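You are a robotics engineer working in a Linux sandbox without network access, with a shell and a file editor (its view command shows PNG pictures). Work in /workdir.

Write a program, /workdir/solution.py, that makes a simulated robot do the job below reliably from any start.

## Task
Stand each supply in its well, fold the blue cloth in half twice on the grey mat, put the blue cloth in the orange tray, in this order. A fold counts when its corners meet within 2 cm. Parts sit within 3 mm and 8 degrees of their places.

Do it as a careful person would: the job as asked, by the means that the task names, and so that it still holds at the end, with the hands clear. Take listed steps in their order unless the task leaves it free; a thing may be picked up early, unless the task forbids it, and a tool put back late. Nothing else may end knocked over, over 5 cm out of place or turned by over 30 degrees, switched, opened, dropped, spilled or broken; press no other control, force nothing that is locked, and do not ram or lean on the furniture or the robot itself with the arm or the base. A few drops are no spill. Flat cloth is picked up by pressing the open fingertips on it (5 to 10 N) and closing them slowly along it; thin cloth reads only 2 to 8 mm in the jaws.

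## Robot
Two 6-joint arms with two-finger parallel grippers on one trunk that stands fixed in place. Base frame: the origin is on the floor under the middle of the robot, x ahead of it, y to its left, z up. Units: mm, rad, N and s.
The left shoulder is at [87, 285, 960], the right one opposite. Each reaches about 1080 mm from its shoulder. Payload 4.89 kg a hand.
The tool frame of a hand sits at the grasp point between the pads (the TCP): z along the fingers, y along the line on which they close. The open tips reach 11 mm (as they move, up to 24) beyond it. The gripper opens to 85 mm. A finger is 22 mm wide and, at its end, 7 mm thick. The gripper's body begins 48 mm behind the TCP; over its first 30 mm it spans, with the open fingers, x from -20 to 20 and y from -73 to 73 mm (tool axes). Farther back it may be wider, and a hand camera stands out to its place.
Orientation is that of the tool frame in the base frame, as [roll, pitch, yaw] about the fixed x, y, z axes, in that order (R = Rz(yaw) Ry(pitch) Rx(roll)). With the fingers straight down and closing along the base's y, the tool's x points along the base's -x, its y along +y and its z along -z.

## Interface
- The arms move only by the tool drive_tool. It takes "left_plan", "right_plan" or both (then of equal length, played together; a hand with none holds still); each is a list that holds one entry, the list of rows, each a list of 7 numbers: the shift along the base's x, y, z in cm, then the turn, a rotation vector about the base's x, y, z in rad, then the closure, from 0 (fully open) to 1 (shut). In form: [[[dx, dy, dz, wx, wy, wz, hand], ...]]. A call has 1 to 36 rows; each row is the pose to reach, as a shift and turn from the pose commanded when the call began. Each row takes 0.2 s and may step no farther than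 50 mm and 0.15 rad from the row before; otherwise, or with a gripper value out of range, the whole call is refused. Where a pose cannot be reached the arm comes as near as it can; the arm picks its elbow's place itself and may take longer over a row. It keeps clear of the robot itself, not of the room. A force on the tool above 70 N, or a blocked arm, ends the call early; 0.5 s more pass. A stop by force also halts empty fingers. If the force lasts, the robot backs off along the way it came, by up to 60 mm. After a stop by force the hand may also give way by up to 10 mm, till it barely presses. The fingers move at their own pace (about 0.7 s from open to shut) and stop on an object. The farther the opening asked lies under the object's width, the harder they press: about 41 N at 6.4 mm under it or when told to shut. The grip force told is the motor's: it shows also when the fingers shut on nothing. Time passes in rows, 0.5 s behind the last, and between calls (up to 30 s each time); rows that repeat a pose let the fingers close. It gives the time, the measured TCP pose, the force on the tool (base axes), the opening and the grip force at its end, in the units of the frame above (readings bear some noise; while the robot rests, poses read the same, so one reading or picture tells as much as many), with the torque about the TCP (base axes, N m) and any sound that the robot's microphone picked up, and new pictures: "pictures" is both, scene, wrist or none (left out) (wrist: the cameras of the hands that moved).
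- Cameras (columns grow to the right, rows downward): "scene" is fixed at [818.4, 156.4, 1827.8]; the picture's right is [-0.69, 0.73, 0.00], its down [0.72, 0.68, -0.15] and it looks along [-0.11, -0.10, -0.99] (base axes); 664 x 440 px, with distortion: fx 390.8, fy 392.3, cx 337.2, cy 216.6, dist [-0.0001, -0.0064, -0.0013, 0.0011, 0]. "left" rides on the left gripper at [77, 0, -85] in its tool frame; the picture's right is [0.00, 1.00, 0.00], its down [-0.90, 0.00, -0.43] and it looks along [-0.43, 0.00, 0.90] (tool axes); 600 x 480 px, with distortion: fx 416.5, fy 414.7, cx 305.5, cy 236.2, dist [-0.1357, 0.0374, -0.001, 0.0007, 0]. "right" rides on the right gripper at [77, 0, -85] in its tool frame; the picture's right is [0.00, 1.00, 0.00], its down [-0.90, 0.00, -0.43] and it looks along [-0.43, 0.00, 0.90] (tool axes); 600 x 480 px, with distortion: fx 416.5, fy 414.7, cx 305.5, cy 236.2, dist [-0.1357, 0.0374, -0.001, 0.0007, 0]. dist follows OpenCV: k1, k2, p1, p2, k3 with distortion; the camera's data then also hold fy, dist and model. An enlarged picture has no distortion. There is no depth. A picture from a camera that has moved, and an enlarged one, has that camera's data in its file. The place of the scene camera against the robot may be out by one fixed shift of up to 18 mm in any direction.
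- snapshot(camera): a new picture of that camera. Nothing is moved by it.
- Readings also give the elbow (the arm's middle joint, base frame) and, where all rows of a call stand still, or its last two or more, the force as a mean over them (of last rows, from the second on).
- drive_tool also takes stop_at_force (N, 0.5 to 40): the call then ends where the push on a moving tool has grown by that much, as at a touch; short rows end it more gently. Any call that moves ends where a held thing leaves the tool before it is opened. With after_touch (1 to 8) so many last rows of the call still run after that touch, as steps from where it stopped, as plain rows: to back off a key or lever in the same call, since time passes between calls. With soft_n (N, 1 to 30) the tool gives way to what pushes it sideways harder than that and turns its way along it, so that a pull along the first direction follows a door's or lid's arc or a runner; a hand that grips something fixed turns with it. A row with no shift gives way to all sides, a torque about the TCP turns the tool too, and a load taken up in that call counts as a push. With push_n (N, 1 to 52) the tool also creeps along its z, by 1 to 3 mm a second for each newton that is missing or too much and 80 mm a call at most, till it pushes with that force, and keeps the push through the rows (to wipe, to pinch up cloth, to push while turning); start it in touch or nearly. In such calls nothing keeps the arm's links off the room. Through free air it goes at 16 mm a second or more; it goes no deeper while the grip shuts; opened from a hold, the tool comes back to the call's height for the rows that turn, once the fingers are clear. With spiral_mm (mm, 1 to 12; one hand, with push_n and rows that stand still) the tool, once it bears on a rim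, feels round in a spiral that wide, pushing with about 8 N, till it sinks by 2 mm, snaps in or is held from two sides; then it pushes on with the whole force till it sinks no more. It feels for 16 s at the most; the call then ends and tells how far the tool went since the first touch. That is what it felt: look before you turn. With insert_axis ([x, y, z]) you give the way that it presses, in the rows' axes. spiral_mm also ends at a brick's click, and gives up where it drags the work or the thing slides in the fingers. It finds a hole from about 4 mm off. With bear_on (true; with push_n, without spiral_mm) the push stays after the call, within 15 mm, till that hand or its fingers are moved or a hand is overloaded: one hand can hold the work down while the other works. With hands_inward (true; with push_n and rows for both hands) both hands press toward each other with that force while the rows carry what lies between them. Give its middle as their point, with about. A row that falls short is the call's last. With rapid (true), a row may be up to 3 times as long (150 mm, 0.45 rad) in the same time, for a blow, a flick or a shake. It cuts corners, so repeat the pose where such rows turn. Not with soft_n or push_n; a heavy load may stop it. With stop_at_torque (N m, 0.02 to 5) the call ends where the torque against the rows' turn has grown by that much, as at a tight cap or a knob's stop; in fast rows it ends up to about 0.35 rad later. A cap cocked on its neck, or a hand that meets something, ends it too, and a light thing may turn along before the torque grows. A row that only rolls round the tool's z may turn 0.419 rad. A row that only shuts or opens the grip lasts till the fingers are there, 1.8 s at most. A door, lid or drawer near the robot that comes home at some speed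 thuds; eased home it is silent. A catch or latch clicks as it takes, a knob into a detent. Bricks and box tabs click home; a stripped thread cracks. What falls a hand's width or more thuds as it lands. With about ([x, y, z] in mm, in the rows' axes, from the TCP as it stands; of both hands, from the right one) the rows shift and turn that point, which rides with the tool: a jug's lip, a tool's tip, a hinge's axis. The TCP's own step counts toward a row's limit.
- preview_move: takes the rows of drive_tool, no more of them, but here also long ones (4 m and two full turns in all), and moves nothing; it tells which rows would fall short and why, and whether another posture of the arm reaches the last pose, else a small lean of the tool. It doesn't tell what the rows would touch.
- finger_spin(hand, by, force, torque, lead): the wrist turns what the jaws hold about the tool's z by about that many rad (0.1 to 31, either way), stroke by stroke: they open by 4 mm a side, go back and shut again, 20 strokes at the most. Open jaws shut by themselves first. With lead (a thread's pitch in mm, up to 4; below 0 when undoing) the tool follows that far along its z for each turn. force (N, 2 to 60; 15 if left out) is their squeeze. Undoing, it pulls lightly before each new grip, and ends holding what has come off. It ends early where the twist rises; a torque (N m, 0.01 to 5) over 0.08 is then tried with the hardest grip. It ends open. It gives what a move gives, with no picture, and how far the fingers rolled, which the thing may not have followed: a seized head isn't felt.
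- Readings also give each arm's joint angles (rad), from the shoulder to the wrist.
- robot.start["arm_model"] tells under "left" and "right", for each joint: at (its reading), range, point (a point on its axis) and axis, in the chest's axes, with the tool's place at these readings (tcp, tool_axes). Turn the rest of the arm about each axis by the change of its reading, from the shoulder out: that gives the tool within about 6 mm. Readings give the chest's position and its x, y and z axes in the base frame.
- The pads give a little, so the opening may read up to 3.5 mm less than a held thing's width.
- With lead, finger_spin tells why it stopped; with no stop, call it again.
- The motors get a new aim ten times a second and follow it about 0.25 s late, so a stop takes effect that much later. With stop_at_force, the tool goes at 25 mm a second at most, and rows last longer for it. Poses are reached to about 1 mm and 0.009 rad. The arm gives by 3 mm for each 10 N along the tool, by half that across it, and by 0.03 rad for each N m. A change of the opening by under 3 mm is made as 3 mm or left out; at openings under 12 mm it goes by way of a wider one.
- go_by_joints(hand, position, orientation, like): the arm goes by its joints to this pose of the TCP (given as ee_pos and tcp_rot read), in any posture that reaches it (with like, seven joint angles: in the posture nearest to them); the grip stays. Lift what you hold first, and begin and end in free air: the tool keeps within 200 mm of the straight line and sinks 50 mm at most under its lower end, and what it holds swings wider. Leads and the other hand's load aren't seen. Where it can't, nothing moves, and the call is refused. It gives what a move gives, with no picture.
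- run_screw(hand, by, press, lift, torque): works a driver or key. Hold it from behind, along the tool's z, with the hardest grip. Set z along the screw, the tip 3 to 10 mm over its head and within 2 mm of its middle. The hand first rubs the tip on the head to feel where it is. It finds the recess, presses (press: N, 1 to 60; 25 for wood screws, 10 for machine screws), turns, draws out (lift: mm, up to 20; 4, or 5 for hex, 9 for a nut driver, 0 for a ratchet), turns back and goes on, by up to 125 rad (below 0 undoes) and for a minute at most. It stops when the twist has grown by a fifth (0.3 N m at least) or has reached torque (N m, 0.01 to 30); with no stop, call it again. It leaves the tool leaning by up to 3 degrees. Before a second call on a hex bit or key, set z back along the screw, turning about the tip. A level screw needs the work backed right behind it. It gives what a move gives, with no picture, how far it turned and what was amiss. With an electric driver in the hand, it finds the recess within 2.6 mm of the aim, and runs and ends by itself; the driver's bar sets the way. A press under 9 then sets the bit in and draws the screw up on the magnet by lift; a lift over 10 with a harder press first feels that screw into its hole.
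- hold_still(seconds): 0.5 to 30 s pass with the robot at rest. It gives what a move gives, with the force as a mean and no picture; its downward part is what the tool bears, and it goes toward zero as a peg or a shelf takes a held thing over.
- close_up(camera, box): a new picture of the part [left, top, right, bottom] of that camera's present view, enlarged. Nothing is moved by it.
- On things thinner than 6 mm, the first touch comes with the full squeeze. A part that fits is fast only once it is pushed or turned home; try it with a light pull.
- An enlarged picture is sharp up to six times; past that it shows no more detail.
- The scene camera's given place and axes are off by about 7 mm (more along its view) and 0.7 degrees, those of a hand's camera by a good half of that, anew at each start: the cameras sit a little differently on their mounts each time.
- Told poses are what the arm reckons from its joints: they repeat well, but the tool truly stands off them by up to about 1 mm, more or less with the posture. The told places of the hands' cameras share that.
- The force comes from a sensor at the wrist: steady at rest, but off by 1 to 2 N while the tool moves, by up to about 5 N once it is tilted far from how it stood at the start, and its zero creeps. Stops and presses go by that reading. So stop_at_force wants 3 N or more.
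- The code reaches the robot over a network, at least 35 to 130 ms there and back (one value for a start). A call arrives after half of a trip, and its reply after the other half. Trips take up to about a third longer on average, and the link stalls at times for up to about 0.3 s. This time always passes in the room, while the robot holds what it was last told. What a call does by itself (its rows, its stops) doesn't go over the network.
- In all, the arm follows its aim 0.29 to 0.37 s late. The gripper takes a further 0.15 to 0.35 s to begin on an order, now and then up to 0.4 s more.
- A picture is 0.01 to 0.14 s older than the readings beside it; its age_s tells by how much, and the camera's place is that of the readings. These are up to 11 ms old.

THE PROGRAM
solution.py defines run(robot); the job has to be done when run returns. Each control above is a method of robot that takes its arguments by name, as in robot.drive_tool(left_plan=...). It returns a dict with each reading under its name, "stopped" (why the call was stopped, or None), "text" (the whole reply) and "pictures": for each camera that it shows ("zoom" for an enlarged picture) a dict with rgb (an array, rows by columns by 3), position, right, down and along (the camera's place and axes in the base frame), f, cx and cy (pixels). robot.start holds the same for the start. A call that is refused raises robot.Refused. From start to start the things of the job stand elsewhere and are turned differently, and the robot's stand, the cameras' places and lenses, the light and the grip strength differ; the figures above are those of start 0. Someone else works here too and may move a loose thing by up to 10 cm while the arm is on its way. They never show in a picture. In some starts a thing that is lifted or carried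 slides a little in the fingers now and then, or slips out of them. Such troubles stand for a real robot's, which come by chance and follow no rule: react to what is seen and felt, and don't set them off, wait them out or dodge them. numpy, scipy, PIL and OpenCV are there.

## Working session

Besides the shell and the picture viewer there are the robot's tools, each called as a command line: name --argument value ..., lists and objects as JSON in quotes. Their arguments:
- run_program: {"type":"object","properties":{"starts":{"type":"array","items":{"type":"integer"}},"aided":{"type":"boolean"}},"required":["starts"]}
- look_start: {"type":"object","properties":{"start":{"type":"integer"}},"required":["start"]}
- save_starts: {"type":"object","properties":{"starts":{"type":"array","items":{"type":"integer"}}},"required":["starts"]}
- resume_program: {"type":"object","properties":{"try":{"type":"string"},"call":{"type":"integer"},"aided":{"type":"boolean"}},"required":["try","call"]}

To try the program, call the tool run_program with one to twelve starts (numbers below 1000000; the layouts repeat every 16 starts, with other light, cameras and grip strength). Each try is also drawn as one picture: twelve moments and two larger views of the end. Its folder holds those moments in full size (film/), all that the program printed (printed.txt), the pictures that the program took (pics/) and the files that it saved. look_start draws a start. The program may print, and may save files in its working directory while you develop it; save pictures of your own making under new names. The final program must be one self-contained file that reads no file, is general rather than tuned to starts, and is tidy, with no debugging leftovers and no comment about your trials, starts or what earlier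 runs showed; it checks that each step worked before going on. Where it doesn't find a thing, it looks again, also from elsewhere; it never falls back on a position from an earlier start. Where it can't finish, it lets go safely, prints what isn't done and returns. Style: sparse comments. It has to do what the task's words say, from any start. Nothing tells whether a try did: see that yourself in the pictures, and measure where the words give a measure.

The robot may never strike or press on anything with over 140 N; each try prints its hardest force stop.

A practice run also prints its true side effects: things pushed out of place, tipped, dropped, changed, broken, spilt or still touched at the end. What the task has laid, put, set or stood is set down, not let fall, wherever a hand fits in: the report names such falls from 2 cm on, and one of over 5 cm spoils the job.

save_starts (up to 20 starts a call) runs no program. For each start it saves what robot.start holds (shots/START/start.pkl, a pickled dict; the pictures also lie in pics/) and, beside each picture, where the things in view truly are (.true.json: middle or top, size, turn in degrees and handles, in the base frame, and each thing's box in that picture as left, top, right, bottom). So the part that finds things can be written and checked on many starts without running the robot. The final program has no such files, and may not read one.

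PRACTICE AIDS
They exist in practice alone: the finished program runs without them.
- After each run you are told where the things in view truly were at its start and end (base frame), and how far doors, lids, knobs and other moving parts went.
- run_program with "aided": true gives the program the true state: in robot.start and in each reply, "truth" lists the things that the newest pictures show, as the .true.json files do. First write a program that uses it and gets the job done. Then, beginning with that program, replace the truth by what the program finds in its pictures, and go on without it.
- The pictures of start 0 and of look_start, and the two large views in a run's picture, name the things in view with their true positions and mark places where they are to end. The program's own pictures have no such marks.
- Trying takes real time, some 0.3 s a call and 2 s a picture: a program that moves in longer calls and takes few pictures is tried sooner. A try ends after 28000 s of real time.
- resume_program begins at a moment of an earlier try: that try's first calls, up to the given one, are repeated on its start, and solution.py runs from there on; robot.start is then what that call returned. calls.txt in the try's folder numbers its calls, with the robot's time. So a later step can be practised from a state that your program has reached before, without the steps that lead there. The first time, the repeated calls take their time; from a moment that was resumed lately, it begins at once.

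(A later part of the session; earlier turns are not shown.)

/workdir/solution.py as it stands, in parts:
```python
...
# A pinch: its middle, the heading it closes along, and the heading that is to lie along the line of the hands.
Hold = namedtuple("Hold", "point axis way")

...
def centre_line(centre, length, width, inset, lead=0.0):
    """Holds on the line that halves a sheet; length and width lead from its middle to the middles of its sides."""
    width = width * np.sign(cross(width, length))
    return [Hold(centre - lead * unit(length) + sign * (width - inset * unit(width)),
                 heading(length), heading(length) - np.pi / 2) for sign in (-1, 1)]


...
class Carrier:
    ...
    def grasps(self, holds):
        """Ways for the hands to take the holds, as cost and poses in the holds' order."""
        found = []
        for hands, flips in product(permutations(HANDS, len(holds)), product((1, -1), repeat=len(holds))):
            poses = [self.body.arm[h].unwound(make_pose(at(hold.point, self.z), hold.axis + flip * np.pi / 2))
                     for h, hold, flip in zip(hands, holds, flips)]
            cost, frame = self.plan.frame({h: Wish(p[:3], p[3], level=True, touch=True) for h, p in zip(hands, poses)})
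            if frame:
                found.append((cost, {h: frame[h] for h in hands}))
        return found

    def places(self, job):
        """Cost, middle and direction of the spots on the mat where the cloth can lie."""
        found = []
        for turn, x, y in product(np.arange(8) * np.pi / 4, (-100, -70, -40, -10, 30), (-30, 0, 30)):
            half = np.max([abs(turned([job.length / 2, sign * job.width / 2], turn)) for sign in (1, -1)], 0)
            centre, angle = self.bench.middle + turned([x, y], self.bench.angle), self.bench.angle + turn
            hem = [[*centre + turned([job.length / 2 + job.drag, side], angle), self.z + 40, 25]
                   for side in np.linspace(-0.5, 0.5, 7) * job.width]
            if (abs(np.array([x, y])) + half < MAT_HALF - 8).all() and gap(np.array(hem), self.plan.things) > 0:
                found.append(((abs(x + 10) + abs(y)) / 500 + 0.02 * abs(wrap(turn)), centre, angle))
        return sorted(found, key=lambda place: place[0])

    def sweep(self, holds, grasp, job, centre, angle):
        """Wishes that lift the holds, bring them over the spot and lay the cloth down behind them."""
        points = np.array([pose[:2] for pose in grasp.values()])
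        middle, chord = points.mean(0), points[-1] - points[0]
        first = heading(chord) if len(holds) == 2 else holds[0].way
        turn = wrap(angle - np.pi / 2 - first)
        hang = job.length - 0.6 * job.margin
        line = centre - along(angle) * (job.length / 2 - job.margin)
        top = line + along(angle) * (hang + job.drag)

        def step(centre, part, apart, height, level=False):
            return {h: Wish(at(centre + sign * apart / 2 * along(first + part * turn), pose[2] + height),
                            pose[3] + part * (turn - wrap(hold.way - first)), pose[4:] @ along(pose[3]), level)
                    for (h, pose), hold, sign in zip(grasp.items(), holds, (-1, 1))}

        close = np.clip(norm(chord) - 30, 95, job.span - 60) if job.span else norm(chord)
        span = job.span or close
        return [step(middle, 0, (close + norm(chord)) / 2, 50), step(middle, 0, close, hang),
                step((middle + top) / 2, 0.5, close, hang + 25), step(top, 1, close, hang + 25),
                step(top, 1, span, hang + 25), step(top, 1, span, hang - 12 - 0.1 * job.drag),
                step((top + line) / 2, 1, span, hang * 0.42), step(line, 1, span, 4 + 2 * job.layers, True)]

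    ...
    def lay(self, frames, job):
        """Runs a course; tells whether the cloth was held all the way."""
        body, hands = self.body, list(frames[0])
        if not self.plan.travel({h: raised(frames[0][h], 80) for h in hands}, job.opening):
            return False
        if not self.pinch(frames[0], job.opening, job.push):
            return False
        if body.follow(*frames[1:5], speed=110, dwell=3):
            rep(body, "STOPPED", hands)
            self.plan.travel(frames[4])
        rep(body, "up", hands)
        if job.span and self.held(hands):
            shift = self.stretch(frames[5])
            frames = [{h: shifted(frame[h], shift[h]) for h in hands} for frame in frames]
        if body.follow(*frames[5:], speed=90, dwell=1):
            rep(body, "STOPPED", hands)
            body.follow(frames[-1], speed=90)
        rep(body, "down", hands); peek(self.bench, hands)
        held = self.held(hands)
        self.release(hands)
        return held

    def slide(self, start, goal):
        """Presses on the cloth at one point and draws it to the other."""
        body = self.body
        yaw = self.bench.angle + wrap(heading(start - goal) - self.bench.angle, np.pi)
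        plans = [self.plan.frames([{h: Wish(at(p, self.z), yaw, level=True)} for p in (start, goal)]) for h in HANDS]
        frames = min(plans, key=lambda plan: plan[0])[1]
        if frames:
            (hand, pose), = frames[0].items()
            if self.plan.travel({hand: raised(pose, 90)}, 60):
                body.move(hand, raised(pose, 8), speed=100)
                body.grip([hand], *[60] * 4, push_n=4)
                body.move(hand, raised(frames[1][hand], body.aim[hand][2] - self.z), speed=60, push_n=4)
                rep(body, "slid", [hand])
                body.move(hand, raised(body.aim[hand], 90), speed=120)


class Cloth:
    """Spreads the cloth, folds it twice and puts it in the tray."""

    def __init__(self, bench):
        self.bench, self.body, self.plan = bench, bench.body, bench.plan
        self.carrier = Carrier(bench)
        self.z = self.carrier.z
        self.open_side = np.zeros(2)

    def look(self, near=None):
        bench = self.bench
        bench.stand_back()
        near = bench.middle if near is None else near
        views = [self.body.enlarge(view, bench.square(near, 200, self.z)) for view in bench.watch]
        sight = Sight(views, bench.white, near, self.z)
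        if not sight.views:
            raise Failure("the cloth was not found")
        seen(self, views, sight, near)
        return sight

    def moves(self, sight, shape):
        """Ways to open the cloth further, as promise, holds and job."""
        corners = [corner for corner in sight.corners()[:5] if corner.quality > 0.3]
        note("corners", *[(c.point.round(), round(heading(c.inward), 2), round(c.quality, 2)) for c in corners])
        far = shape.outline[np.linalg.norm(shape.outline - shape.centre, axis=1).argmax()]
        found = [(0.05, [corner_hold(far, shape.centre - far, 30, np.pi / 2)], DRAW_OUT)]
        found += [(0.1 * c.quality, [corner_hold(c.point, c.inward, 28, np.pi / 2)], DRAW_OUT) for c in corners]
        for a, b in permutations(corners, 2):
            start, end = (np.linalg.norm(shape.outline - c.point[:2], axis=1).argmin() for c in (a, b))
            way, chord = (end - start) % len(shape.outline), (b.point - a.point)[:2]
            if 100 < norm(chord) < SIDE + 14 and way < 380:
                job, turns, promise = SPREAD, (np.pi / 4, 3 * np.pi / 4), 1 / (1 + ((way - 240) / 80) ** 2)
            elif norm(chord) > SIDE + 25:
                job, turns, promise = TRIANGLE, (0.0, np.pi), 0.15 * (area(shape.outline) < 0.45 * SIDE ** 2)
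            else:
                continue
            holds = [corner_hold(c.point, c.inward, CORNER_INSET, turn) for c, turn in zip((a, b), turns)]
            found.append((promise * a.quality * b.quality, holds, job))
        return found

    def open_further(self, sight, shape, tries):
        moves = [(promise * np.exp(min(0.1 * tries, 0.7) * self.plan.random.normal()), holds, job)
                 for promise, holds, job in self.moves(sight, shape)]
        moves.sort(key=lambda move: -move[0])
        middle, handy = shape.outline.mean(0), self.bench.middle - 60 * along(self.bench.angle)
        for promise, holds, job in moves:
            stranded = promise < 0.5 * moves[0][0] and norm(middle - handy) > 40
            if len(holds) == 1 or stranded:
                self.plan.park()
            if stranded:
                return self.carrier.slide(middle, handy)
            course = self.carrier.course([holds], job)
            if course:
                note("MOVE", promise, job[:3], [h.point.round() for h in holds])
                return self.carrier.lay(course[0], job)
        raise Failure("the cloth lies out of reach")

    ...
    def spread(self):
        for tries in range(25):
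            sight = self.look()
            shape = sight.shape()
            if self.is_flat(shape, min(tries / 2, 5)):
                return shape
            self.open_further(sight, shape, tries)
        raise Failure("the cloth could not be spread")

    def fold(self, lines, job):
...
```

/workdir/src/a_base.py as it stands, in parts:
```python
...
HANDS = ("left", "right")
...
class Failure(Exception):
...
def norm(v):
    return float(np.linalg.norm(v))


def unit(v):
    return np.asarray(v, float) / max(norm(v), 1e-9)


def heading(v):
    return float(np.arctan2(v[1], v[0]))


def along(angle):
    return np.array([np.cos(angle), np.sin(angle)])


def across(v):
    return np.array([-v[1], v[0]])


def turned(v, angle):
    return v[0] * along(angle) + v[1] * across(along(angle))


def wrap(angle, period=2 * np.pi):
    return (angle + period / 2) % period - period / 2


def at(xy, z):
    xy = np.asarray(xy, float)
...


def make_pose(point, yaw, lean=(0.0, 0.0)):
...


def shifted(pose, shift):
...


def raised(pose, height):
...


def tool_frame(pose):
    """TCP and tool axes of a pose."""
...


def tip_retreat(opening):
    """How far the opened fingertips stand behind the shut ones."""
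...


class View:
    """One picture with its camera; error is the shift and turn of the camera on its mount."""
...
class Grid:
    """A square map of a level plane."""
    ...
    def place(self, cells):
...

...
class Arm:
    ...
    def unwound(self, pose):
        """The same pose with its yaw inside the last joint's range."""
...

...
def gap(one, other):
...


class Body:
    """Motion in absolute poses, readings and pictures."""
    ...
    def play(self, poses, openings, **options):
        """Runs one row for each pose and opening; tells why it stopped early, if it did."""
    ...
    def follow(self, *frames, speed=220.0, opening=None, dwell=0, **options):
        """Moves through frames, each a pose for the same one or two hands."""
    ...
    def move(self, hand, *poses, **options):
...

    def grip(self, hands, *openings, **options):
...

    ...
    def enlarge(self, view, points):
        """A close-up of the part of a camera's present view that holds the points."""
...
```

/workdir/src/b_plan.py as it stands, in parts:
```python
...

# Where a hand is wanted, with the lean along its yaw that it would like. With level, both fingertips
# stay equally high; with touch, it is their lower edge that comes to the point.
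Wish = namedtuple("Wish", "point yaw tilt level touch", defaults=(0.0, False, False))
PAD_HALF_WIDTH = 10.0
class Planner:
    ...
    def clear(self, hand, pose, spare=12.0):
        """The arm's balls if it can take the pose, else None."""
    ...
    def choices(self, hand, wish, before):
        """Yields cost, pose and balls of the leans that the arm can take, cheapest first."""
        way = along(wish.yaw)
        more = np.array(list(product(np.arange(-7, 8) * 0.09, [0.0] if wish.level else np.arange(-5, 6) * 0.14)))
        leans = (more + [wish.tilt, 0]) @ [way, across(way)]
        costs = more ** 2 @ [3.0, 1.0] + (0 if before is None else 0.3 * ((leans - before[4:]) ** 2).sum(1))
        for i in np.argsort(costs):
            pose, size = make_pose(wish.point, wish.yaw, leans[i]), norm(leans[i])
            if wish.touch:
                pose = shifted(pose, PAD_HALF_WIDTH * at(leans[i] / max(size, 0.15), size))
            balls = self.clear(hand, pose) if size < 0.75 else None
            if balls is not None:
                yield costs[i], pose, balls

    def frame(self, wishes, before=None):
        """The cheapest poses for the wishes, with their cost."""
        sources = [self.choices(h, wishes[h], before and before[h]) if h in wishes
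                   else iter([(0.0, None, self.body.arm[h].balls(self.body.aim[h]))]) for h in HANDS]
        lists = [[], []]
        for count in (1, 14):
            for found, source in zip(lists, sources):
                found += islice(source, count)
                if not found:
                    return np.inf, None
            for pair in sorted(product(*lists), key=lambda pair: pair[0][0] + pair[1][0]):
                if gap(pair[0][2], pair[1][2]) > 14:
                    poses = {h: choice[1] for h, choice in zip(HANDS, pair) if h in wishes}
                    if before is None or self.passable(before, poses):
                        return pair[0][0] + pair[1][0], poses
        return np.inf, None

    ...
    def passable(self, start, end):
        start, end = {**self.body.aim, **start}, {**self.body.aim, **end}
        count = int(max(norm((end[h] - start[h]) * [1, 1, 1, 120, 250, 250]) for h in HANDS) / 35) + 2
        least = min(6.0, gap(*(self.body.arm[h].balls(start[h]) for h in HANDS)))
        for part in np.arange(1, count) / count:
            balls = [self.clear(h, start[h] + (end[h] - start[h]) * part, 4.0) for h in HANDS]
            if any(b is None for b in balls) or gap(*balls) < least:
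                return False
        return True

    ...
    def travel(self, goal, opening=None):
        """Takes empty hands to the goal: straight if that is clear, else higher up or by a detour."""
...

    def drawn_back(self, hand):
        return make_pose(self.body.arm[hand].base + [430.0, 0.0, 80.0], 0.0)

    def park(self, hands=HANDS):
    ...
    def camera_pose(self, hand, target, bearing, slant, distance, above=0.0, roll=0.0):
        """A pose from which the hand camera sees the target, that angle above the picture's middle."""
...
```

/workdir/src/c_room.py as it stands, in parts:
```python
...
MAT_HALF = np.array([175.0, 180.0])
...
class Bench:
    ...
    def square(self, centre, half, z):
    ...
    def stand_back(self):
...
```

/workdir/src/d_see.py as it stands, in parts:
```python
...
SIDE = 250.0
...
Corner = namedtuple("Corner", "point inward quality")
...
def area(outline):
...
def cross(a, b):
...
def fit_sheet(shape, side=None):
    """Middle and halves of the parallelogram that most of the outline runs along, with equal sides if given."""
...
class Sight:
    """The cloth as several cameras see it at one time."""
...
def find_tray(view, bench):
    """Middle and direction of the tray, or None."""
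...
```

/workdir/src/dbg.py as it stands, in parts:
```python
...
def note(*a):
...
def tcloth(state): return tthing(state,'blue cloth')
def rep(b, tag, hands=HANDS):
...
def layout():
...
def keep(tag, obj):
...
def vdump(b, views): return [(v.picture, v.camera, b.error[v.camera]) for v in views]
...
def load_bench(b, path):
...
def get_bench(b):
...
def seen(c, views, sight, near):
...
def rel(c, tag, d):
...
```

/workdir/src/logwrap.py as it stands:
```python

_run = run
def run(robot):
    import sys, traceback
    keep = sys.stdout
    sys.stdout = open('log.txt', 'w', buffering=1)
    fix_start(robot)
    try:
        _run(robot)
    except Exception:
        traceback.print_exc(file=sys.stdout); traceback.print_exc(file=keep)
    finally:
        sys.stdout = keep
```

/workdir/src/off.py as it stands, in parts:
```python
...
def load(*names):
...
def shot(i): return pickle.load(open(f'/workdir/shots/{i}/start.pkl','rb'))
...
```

View /workdir/view/m.png

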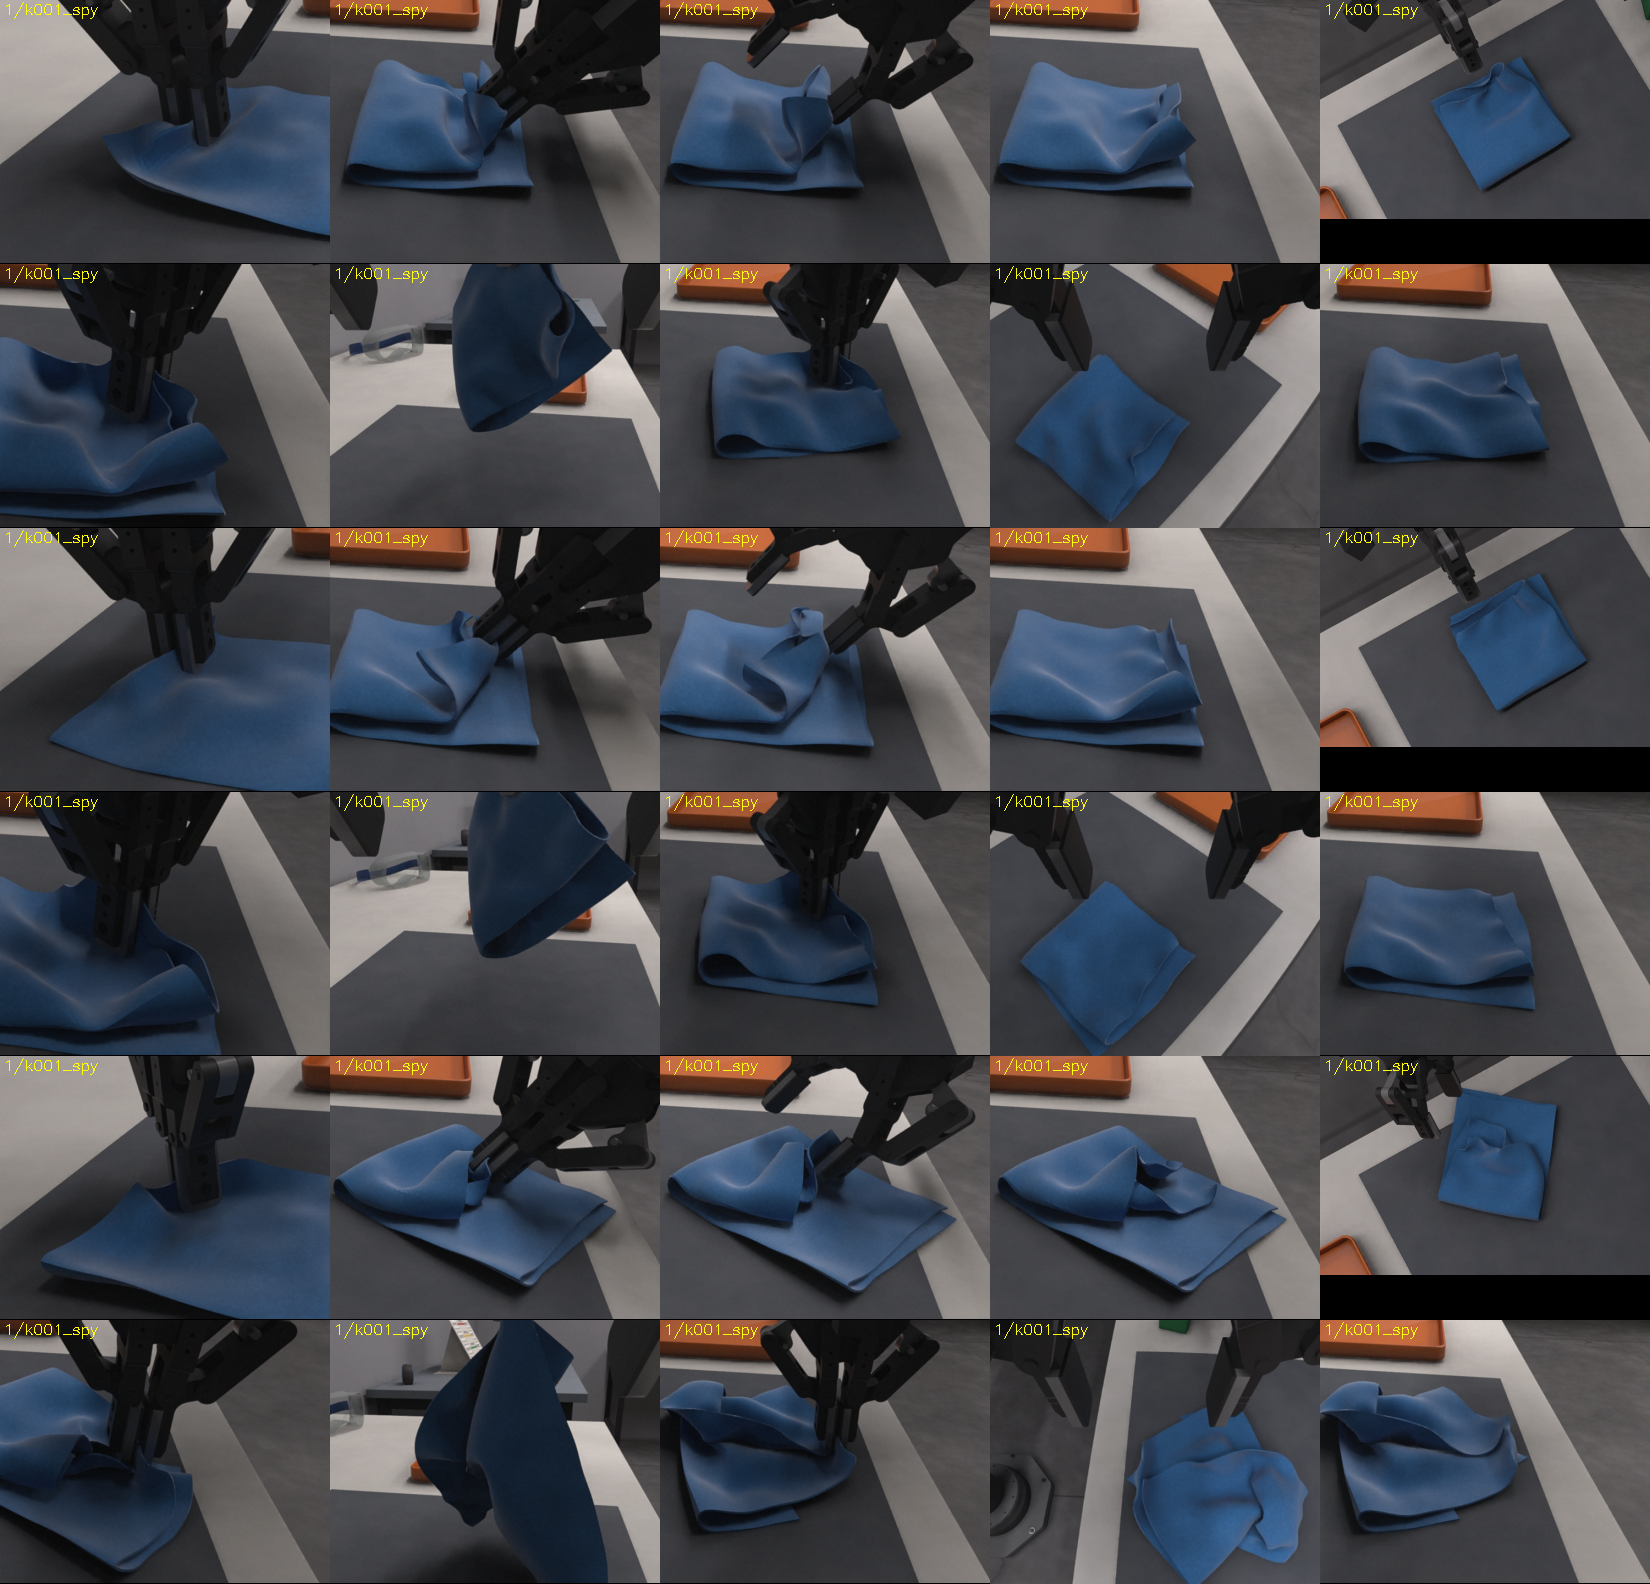

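```bash
cd /workdir
cp src/e_cloth.py src/old_e_cloth.py && python3 - <<'E'
import re
p='/workdir/src/b_plan.py'; s=open(p).read()
s=s.replace('''# Where a hand is wanted, with the lean along its yaw that it would like. With level, both fingertips
# stay equally high; with touch, it is their lower edge that comes to the point.
Wish = namedtuple("Wish", "point yaw tilt level touch", defaults=(0.0, False, False))''','''# Where a hand is wanted, with the lean along and across its yaw that it would like. With level, the lean
# across is kept. With a stroke, the fingertips' lower edge comes to the point by that way along the surface.
Wish = namedtuple("Wish", "point yaw tilt level stroke", defaults=((0.0, 0.0), False, None))''')
s=s.replace("leans = (more + [wish.tilt, 0]) @ [way, across(way)]","leans = (more + wish.tilt) @ [way, across(way)]")
s=s.replace('''            if wish.touch:
                pose = shifted(pose, PAD_HALF_WIDTH * at(leans[i] / max(size, 0.15), size))
            balls = self.clear(hand, pose) if size < 0.75 else None
            if balls is not None:
                yield costs[i], pose, balls''','''            if size > 0.85:
                continue
            poses = [pose]
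            if wish.stroke is not None:
                tilt = leans[i] @ way
                pose = shifted(pose, PAD_HALF_WIDTH * at(way * np.clip(tilt / 0.3, -0.7, 0.7), abs(tilt)))
                poses = [pose, shifted(pose, -wish.stroke)]
            balls = [self.clear(hand, p) for p in poses]
            if all(b is not None for b in balls):
                yield costs[i], pose, np.vstack(balls)''')
s=s.replace('''        least = min(6.0, gap(*(self.body.arm[h].balls(start[h]) for h in HANDS)))
        for part in np.arange(1, count) / count:''','''        least = min(6.0, gap(*(self.body.arm[h].balls(start[h]) for h in HANDS)))
        for part in np.arange(count, 0, -1) / count:''')
s=s.replace('''self.body.arm[h].balls(self.body.aim[h]))]) for h in HANDS]''','''self.body.arm[h].balls(self.drawn_back(h)))]) for h in HANDS]''')
s=s.replace('"""The cheapest poses for the wishes, with their cost."""','"""The cheapest poses for the wishes, with their cost. A hand with no wish is drawn back."""')
s=s.replace('''    def drawn_back(self, hand):''','''    def approach(self, frame, opening):
        """Brings the hands to the frame; a hand that has no part in it is drawn back."""
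        return self.travel({h: frame[h] if h in frame else self.drawn_back(h) for h in HANDS}, opening)

    def drawn_back(self, hand):''')
open(p,'w').write(s)
E
cat > src/e_cloth.py <<'E'


# ---------------------------------------------------------------- handling the cloth

# A pinch: where the fingers meet, the heading they close along, and the one that is to lie along the line of the hands.
Hold = namedtuple("Hold", "point axis way")

# With a bite, one finger pins the cloth that far from its edge. The other, lower by drop, scrapes the edge up to it.
Grip = namedtuple("Grip", "opening bite drop")
RIDGE = Grip(48.0, 0.0, 0.0)
TIP_BITE = Grip(52.0, 40.0, 1.5)
END_BITE = Grip(40.0, 28.0, 2.0)
STACK_BITE = Grip(70.0, 55.0, 4.5)

# The cloth ends as a rectangle of width and length that begins margin before the line of the hands.
# It is drawn over the mat by drag; with a span, the hands are first parted about that far, till it is taut.
Job = namedtuple("Job", "grip width length margin drag span")
SPREAD = Job(TIP_BITE, SIDE, SIDE, 28.0, 30.0, 190.0)
TRIANGLE = Job(TIP_BITE, 320.0, 177.0, 0.0, 30.0, 265.0)
DRAW_OUT = Job(RIDGE, 130.0, 310.0, 15.0, 0.0, None)
FIRST_FOLD = Job(RIDGE, SIDE, SIDE / 2, 17.0, 50.0, None)
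CARRY = Job(STACK_BITE, 177.0, 177.0, 45.0, 0.0, None)
Course = namedtuple("Course", "holds steps frames angle")
FLIP = False
FOLD_SIDE = 45.0
FOLD_LEAN = 0.7
FOLD_OVER = 5.0


def centre_line(centre, length, width):
    """Holds on the line that halves a sheet; length and width lead from its middle to the middles of its sides."""
    width = width * np.sign(cross(width, length))
    return [Hold(centre + sign * (width - 16 * unit(width)), heading(length), heading(length) - np.pi / 2)
            for sign in (-1, 1)]


def corner_hold(point, inward, inset, turn=np.pi / 2):
    """A hold on a corner; turn is the angle from the line of the hands to the corner's inward direction."""
    return Hold(point[:2] + inset * unit(inward), heading(inward), heading(inward) - turn)


def stroke(hold, grip):
    """How the hand moves while it closes."""
    return along(hold.axis) * (grip.opening / 2 if grip.bite else 0.0)


class Carrier:
    """Pinches the cloth, lifts it and lays it down again."""

    def __init__(self, bench):
        self.bench, self.body, self.plan = bench, bench.body, bench.plan
        self.z = bench.z + 2
        self.retakes = {}

    def grasps(self, holds, grip, hands=HANDS):
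        """Ways for the hands to take the holds, as cost and poses in the holds' order."""
        found = []
        for order, flips in product(permutations(hands, len(holds)), product((1, -1), repeat=len(holds))):
            wishes = {}
            for hand, hold, flip in zip(order, holds, flips):
                pose = self.body.arm[hand].unwound(make_pose(at(hold.point, self.z), hold.axis + flip * np.pi / 2))
                wishes[hand] = Wish(pose[:3], pose[3], (0.0, -flip * grip.drop / grip.opening), True, stroke(hold, grip))
            cost, frame = self.plan.frame(wishes)
            if frame:
                found.append((cost, {h: frame[h] for h in order}))
        return found

    def places(self, job):
        """Cost, middle and direction of the spots on the mat where the cloth can lie."""
        found = []
        for turn, x, y in product(np.arange(8) * np.pi / 4, (-100, -70, -40, -10, 30), (-30, 0, 30)):
            half = np.max([abs(turned([job.length / 2, sign * job.width / 2], turn)) for sign in (1, -1)], 0)
            centre, angle = self.bench.middle + turned([x, y], self.bench.angle), self.bench.angle + turn
            hem = [[*centre + turned([job.length / 2 + job.drag, side], angle), self.z + 40, 25]
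                   for side in np.linspace(-0.5, 0.5, 7) * job.width]
            if (abs(np.array([x, y])) + half < MAT_HALF - 8).all() and gap(np.array(hem), self.plan.things) > 0:
                found.append(((abs(x + 10) + abs(y)) / 500 + 0.02 * abs(wrap(turn)), centre, angle))
        return sorted(found, key=lambda place: place[0])

    def sweep(self, holds, grasp, job, centre, angle):
        """Wishes that lift the holds, bring them over the spot and lay the cloth down behind them."""
        points = np.array([pose[:2] for pose in grasp.values()])
        middle, chord = points.mean(0), points[-1] - points[0]
        first = heading(chord) if len(holds) == 2 else holds[0].way
        flip = FLIP and job is SPREAD
        turn = wrap(angle - np.pi / 2 - first + np.pi * flip)
        hang = job.length - 0.6 * job.margin
        line = centre - along(angle) * (job.length / 2 - job.margin)
        top = line + along(angle) * (hang + job.drag)

        def step(centre, part, apart, height, level=False):
            return {h: Wish(at(centre + sign * apart / 2 * along(first + part * turn), pose[2] + height),
                            pose[3] + part * (turn - wrap(hold.way - first) + flip * sign * np.pi / 2),
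                            (pose[4:] @ along(pose[3]), 0.0), level)
                    for (h, pose), hold, sign in zip(grasp.items(), holds, (-1, 1))}

        close = np.clip(norm(chord) - 30, 95, job.span - 60) if job.span else norm(chord)
        span = job.span or close
        return [step(middle, 0, (close + norm(chord)) / 2, 50), step(middle, 0, close, hang),
                step((middle + top) / 2, 0.5, close, hang + 25), step(top, 1, close, hang + 25),
                step(top, 1, span, hang + 25), step(top, 1, span, hang - 12 - 0.1 * job.drag),
                step((top + line) / 2, 1, span, hang * 0.42), step(line, 1, span, 7, True)]

    def fold_overs(self, centre, length, width, carrier):
        """Ways to turn one end of a strip onto the other, as cost, course and the corner where all tips end.

        Length leads from the strip's middle to an end, width to its open side.
        """
        found = []
        for half in (length, -length):
            way = across(unit(width)) * np.sign(cross(width, half))
            side = width - FOLD_SIDE * unit(width)
            hold = Hold(centre - half + side + END_BITE.bite * way, heading(way), None)
            path = 2 * half - (2 * END_BITE.bite - FOLD_OVER) * way
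            tips = Corner(centre + half + width, -unit(unit(half) + unit(width)), 1.0)
            after = self.grasps([corner_hold(tips.point, tips.inward, STACK_BITE.bite)], STACK_BITE, [carrier])
            for cost, grasp in self.grasps([hold], END_BITE):
                (hand, pose), = grasp.items()
                tilt, back = pose[4:] @ along(pose[3]), -way @ across(along(pose[3]))
                steps = [{hand: Wish(pose[:3] + at(part * path, 12 + height * norm(path)), pose[3],
                                     (tilt, back * FOLD_LEAN * part))}
                         for part, height in ((0.04, 0.04), (0.25, 0.25), (0.5, 0.32), (0.8, 0.22), (1.0, 0.0))]
                more, frames = self.plan.frames(steps, grasp)
                if frames:
                    cost += more + min([c for c, _ in after], default=2.0)
                    found.append((cost, Course([hold], steps, [grasp] + frames, heading(way)), tips))
        return sorted(found, key=lambda fold: fold[0])

    def retake_cost(self, job, centre, angle):
        """How hard the next fold is to make there."""
        key = (job, *centre, angle)
        if key not in self.retakes and job in (SPREAD, FIRST_FOLD):
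            length, width = along(angle) * job.length / 2, across(along(angle)) * job.width / 2
            if job is SPREAD:
                ways = [way for halves in permutations((length, width))
                        for way in self.grasps(centre_line(centre, *halves), RIDGE)]
            else:
                ways = self.fold_overs(centre, width, length, self.bench.tray_hand)
            self.retakes[key] = min([way[0] for way in ways], default=3.0)
        return self.retakes.get(key, 0.0)

    def course(self, options, job, places=None):
        """The cheapest course from one of the sets of holds to one of the places."""
        least, best = np.inf, None
        grasps = sorted(((*grasp, holds) for holds in options for grasp in self.grasps(holds, job.grip)),
                        key=lambda grasp: grasp[0])
        for cost, centre, angle in (places or self.places(job)) if grasps else ():
            for more, grasp, holds in grasps:
                steps = self.sweep(holds, grasp, job, centre, angle)
                limit = 2 * (least - cost - more)
                if limit > 0 and self.plan.frames(steps[-1:], None, limit)[1]:
                    total, frames = self.plan.frames(steps, grasp, limit)
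                    total = cost + more + total / 2 + (self.retake_cost(job, centre, angle) if frames else 0)
                    if total < least:
                        least, best = total - 0.05, Course(holds, steps, [grasp] + frames, angle)
        note("plan", job[1:3], least, *([(h, p.round(2)) for h, p in f.items()] for f in (best.frames if best else [])[::8]))
        return best

    def pinch(self, course, grip):
        """Presses the open fingertips down and closes them slowly along the surface."""
        body, frame = self.body, course.frames[0]
        strokes = {h: stroke(hold, grip) for h, hold in zip(frame, course.holds)}
        first = {h: shifted(frame[h], -strokes[h]) for h in frame}
        if not self.plan.approach({h: raised(first[h], 70) for h in frame}, grip.opening):
            return False
        if not body.follow({h: raised(first[h], 8 - tip_retreat(grip.opening)) for h in frame}, speed=110):
            parts = np.r_[np.zeros(6), np.linspace(0, 1, int(grip.opening / 4) + 1), 1]
            body.play({h: [shifted(body.aim[h], part * strokes[h]) for part in parts[:-1]] for h in frame},
                      {h: grip.opening * (1 - parts[1:]) for h in frame}, push_n=8)
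            rep(body, "pinch", frame)
            body.follow({h: raised(body.aim[h], 14) for h in frame}, speed=40, opening=0)
            if self.held(frame):
                return True
        self.release(frame)
        return False

    def held(self, hands):
        return all(self.body.width(h) > 0.8 for h in hands)

    def release(self, hands):
        self.body.grip(hands, 15, 30, 45, 60)
        self.body.follow({h: raised(self.body.aim[h], 70) for h in hands}, speed=120)

    def stretch(self, course):
        """Parts the hands till the cloth is taut; gives the frames that lay it down at that span."""
        body, frame = self.body, course.frames[5]
        first, second = frame.values()
        ways = {h: sign * unit(second[:3] - first[:3]) for h, sign in zip(frame, (-1, 1))}
        wide = {h: shifted(frame[h], 20 * ways[h]) for h in frame}
        body.follow(frame, *[wide] * self.plan.passable(frame, wide), speed=12, stop_at_force=3.5)
        rep(body, "taut", frame)
        extra = np.mean([(body.aim[h] - frame[h])[:3] @ ways[h] for h in frame]) - 3
        note("extra", extra)
        steps = [{h: wish._replace(point=wish.point + extra * ways[h]) for h, wish in step.items()}
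                 for step in course.steps[4:]]
        frames = self.plan.frames(steps, {h: body.aim[h] for h in frame})[1] if extra > -25 else None
        if frames is None and extra < 0:
            body.grip([max(frame, key=body.width)], 40, 60)
        return frames or course.frames[5:]

    def lay(self, course, job):
        """Runs a course; tells whether the cloth was held all the way."""
        body, frames = self.body, course.frames
        hands = list(frames[0])
        if not self.pinch(course, job.grip):
            return False
        if body.follow(*frames[1:5], speed=110, dwell=3):
            rep(body, "STOPPED", hands)
            self.plan.travel(frames[4])
        rep(body, "up", hands)
        frames = self.stretch(course) if job.span and self.held(hands) else frames[5:]
        if body.follow(*frames, speed=90, dwell=1):
            rep(body, "STOPPED", hands)
            body.follow(frames[-1], speed=90)
        rep(body, "down", hands)
        held = self.held(hands)
        self.release(hands)
        return held

    def fold_over(self, course):
        """Turns the held end over, then lets it unroll over the lower finger and strokes it out."""
        body = self.body
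        (hand, last), = course.frames[-1].items()
        if not self.pinch(course, END_BITE):
            return False
        if body.follow(*course.frames[1:], speed=70, dwell=1):
            rep(body, "STOPPED", [hand])
            self.release([hand])
            return False
        rep(body, "over", [hand])
        way, up = along(course.angle), tool_frame(last)[1][:, 1]
        up = up * np.sign(-up[:2] @ way)
        openings = np.linspace(10, 60, 6)
        body.play({hand: [shifted(last, up * opening / 2) for opening in openings]}, {hand: openings})
        body.move(hand, shifted(body.aim[hand], at(45 * way, 8)), shifted(body.aim[hand], at(60 * way, 80)), speed=70)
        return True

    def slide(self, start, goal):
        """Presses on the cloth at one point and draws it to the other."""
        body = self.body
        yaw = self.bench.angle + wrap(heading(start - goal) - self.bench.angle, np.pi)
        plans = [self.plan.frames([{h: Wish(at(p, self.z), yaw, level=True)} for p in (start, goal)]) for h in HANDS]
        frames = min(plans, key=lambda plan: plan[0])[1]
        if frames:
            (hand, pose), = frames[0].items()
            if self.plan.approach({hand: raised(pose, 90)}, 60):
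                body.move(hand, raised(pose, 8), speed=100)
                body.grip([hand], *[60] * 4, push_n=4)
                body.move(hand, raised(frames[1][hand], body.aim[hand][2] - self.z), speed=60, push_n=4)
                rep(body, "slid", [hand])
                body.move(hand, raised(body.aim[hand], 90), speed=120)


class Cloth:
    """Spreads the cloth, folds it twice and puts it in the tray."""

    def __init__(self, bench):
        self.bench, self.body, self.plan = bench, bench.body, bench.plan
        self.carrier = Carrier(bench)
        self.z = self.carrier.z
        self.open_side = np.zeros(2)

    def look(self, near=None):
        bench = self.bench
        bench.stand_back()
        near = bench.middle if near is None else near
        views = [self.body.enlarge(view, bench.square(near, 200, self.z)) for view in bench.watch]
        sight = Sight(views, bench.white, near, self.z)
        if not sight.views:
            raise Failure("the cloth was not found")
        seen(self, views, sight, near)
        return sight

    def moves(self, sight, shape):
        """Ways to open the cloth further, as promise, holds and job."""
        corners = [corner for corner in sight.corners()[:5] if corner.quality > 0.3]
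        note("corners", *[(c.point.round(), round(heading(c.inward), 2), round(c.quality, 2)) for c in corners])
        far = shape.outline[np.linalg.norm(shape.outline - shape.centre, axis=1).argmax()]
        found = [(0.05, [corner_hold(far, shape.centre - far, 34)], DRAW_OUT)]
        found += [(0.1 * c.quality, [corner_hold(c.point, c.inward, 34)], DRAW_OUT) for c in corners]
        for a, b in permutations(corners, 2):
            start, end = (np.linalg.norm(shape.outline - c.point[:2], axis=1).argmin() for c in (a, b))
            way, chord = (end - start) % len(shape.outline), (b.point - a.point)[:2]
            if 100 < norm(chord) < SIDE + 14 and way < 380:
                job, turns, promise = SPREAD, (np.pi / 4, 3 * np.pi / 4), 1 / (1 + ((way - 240) / 80) ** 2)
            elif norm(chord) > SIDE + 25:
                job, turns, promise = TRIANGLE, (0.0, np.pi), 0.15 * (area(shape.outline) < 0.45 * SIDE ** 2)
            else:
                continue
            holds = [corner_hold(c.point, c.inward, job.grip.bite, turn) for c, turn in zip((a, b), turns)]
            found.append((promise * a.quality * b.quality, holds, job))
        return found

    def open_further(self, sight, shape, tries):
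        moves = [(promise * np.exp(min(0.1 * tries, 0.7) * self.plan.random.normal()), holds, job)
                 for promise, holds, job in self.moves(sight, shape)]
        moves.sort(key=lambda move: -move[0])
        middle, handy = shape.outline.mean(0), self.bench.middle - 60 * along(self.bench.angle)
        for promise, holds, job in moves:
            if promise < 0.5 * moves[0][0] and norm(middle - handy) > 40:
                return self.carrier.slide(middle, handy)
            course = self.carrier.course([holds], job)
            if course:
                note("MOVE", promise, job[1:3], [h.point.round() for h in holds])
                return self.carrier.lay(course, job)
        raise Failure("the cloth lies out of reach")

    def is_flat(self, shape, slack):
        centre, halves = fit_sheet(shape, SIDE)
        misses = cdist(centre + np.vstack([halves, -halves]), shape.outline).min(1)
        tips = cdist(centre + np.array(list(product((1, -1), repeat=2))) @ halves, shape.outline).min(1)
        note("flat?", misses.round(1), tips.round(), area(shape.outline) / SIDE ** 2, halves[0] @ halves[1] / 125 ** 2)
        return area(shape.outline) > (0.95 - 0.01 * slack) * SIDE ** 2 and misses.max() < 5 + slack and tips.max() < 14 + 3 * slack

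    def spread(self):
        for tries in range(MAXT):
            sight = self.look()
            shape = sight.shape()
            if self.is_flat(shape, min(tries / 2, 5)) or tries == MAXT - 1:
                return shape
            self.open_further(sight, shape, tries)
        raise Failure("the cloth could not be spread")

    def fold_once(self, shape):
        centre, halves = fit_sheet(shape, SIDE)
        lines = [centre_line(centre, sign * length, width) for length, width in permutations(halves) for sign in (1, -1)]
        course = self.carrier.course(lines, FIRST_FOLD)
        if course is None:
            return False
        self.open_side = along(course.angle)
        return self.carrier.lay(course, FIRST_FOLD)

    def fold_again(self, shape):
        centre, (length, width) = fit_sheet(shape)
        for cost, course, tips in self.carrier.fold_overs(centre, length, width * np.sign(width @ self.open_side), self.bench.tray_hand):
            note("foldplan", cost, course.frames[0], course.frames[-1])
            self.open_side = -tips.inward
            return self.carrier.fold_over(course)
        return False

    def carry(self, shape, places):
        """Takes the folded cloth by its four tips, so that they stay together."""
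        centre, halves = fit_sheet(shape)
        diagonal = np.sign(halves @ self.open_side) @ halves
        course = self.carrier.course([[corner_hold(centre + diagonal, -diagonal, STACK_BITE.bite)]], CARRY, places)
        if course is None:
            return False
        self.open_side = -along(course.angle)
        return self.carrier.lay(course, CARRY)

    def stow(self, shape):
        self.plan.park()
        tray, angle = find_tray(self.body.look("scene"), self.bench)
        self.carry(shape, [(0.0, tray, angle + np.pi / 4 + k * np.pi / 2) for k in range(4)])
        return tray
E
cat > /tmp/t.py <<'E'
import sys; sys.path.insert(0,'/workdir/src')
from off import *
import time
g=load('a_base.py','b_plan.py','c_room.py','d_see.py','e_cloth.py','dbg.py'); globals().update(g)
class R: pass
for s in (0,1,4,5,7,11,14,15):
    r=R(); r.start=shot(s); b=Body(r); be=load_bench(b,f'/workdir/runs/011_start{s}/bench.pkl'); be.tray_hand='right'
    be.plan.things=np.array([[*be.middle+turned([30,y],be.angle),790,45] for y in (230,280,330,380,430)])
    vs,wh,near,z=pickle.load(open(f'/workdir/runs/011_start{s}/k001_look.pkl','rb'))
    S=Sight([View(*x) for x in vs],wh,near,z)
    C=Cloth(be); print('\nstart',s,end=' '); tray,a=find_tray(be.scene,be) or (be.middle+turned([-15,-320],be.angle),be.angle)
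    t=[time.time()]
    def nt(*a):
        if a[0]=='plan': print(f'[{time.time()-t[0]:.0f}s {a[2]:.2f}]',end=' '); t[0]=time.time()
    g['note']=nt
    for f in (0,1):
        g['FLIP']=f;p,h,j=max(C.moves(S,S.shape()),key=lambda m:m[0]); C.carrier.course([h],j)
    m=be.middle-(40 if s==4 else 10)*along(be.angle); u=along(be.angle)*125; v=across(u)
    co=C.carrier.course([centre_line(m,sg*l,w) for l,w in ((u,v),(v,u)) for sg in (1,-1)],FIRST_FOLD); an=co.angle
    m=np.mean([p[:2] for p in co.frames[-1].values()],0)+along(an)*45; print(turned(m-be.middle,-be.angle).round(),round(an-be.angle,2),end=' ')
    x=C.carrier.fold_overs(m,across(along(an))*125,along(an)*60,'right')
    if not x: continue
    print(round(x[0][0],2),list(x[0][1].frames[0]),end=' '); tp=x[0][2]
    C.carrier.course([[corner_hold(tp.point,tp.inward,55)]],CARRY,[(0,tray,a+np.pi/4+k*np.pi/2) for k in range(4)])
E
python3 /tmp/t.py
```

```text
start 0 [0] tray (851.1756591796875, -316.2550048828125) (198.00003051757812, 202.00001525878906) 0.02
[3s 1.30] [1s 0.47] [3s 0.13] [-39.   0.] 3.14 0.06 ['left'] [0s -0.01] 
start 1 [2s 0.46] [1s 0.55] [1s 0.03] [-10.   0.] 3.93 0.04 ['right'] [0s -0.05] 
start 4 [0s inf] [0s inf] [0s 0.50] [-40.  -0.] 1.57 0.04 ['right'] [0s -0.05] 
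start 5 [0s inf] [0s inf] [3s 0.13] [-39.  -0.] 3.14 0.06 ['left'] [0s -0.01] 
start 7 [0s inf] [0s inf] [1s 0.10] [-9. -0.] 3.14 0.04 ['right'] [0s -0.05] 
start 11 [0s inf] [0s inf] [1s 0.03] [-10.   0.] 3.93 0.04 ['right'] [0s -0.05] 
start 14 [3s 0.93] [1s 0.56] [1s 0.07] [-9.  0.] 3.14 0.06 ['right'] [0s -0.05] 
start 15 [3s 0.66] [1s 0.26] [2s 0.06] [-10.  -0.] 3.14 0.05 ['left'] [0s -0.02] 
```

```bash
cd /workdir && python3 - <<'E'
p='/workdir/src/e_cloth.py'; s=open(p).read()
s=s.replace('''        middle, handy = shape.outline.mean(0), self.bench.middle - 60 * along(self.bench.angle)
''','''        spots = Grid(self.bench.middle, 75, 15.0, self.bench.angle).points.reshape(-1, 2)
        handy = spots[cdist(spots, [arm.base[:2] for arm in self.body.arm.values()]).max(1).argmin()]
        middle = shape.outline.mean(0)
''')
open(p,'w').write(s)
E
cat >> src/dbg.py <<'E'
MAXT=5
def inspect(c,near,tag):
    be=c.bench;b=c.body
    be.plan.park(); vs=[b.enlarge(be.scene,be.square(near,110,be.z))]
    S=Sight(vs,be.white,near,c.z+4); sh=S.shape(); m,hv=fit_sheet(sh); K=m+np.sign(hv@c.open_side)@hv
    for sl,sw,h in product((.8,.65,.5),(0,.4,-.4,.8,-.8,1.2,-1.2),HANDS[::-1]):
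        pose=be.plan.camera_pose(h,at(K,c.z),heading(-c.open_side)+sw,sl,220,0.1)
        if pose[2]>790 and be.plan.clear(h,pose) is not None and be.plan.approach({h:pose},85):
            b.grip([h],85); v=b.look(h); vs.append(b.enlarge(v,be.square(K,45,c.z))); break
    keep(tag,(vdump(b,vs),be.white,near,c.z,tcloth(b.robot.snapshot(camera='scene')),c.open_side))
    return sh
E
cat > src/exp.py <<'E'

QUICK=True
def run(robot):
    global FLIP, FOLD_SIDE, END_BITE
    b = Body(robot)
    be = get_bench(b); be.tray_hand='right'
    be.plan.things=np.array([[*be.middle+turned([30,y],be.angle),790,45] for y in (230,280,330,380,430)])
    c = Cloth(be); k=layout()
    FLIP=k%2; FOLD_SIDE=(35,45,55)[k%3]; d=(22,28)[k//2%2]; END_BITE=Grip(d+12.,d,2.); note('VAR',FLIP,FOLD_SIDE,d)
    sh=c.spread()
    if area(sh.outline)<.88*62500 or not c.fold_once(sh): return
    sh=c.look().shape(); rel(c,'F1',c.open_side)
    if sh.sides[1]>145 or not c.fold_again(sh): return
    sh=c.look().shape(); rel(c,'F2',c.open_side)
    inspect(c,sh.centre,'quarter')
    tray=c.stow(sh); be.plan.park(); rel(c,'TRAY',c.open_side)
    inspect(c,tray,'tray')
E
./build.sh a_base.py b_plan.py c_room.py d_see.py e_cloth.py dbg.py exp.py logwrap.py
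cat > sm.sh <<'E'
#!/bin/bash
# summary of a run number
cd /workdir; for r in $(ls -d runs/$1_start* | sort -V); do echo "== $r"; grep -E "VAR|REL|MOVE|STOPPED|TROUBLE|slid|SEEN|Error|Failure|extra" $r/log.txt | sed -E 's/^\[[0-9|.]+\] //; s/array//g' | awk '{ if ($1=="MOVE") {printf "%s ", ($3=="(250.0,"?"S":($3=="(320.0,"?"T":"D"))} else if ($1=="STOPPED:") {printf "! "} else if ($1=="extra") {printf "e%d ",$2} else if ($1=="slid:") {printf "slide "} else if ($1=="SEEN") {match($0,/open [0-9.]+/); printf "(%s) ", substr($0,RSTART+5,RLENGTH-5)} else if ($1=="TRAVEL") {printf "TT "} else print substr($0,1,120) }'; echo; done
E
chmod +x sm.sh
```

```text
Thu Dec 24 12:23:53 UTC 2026
```

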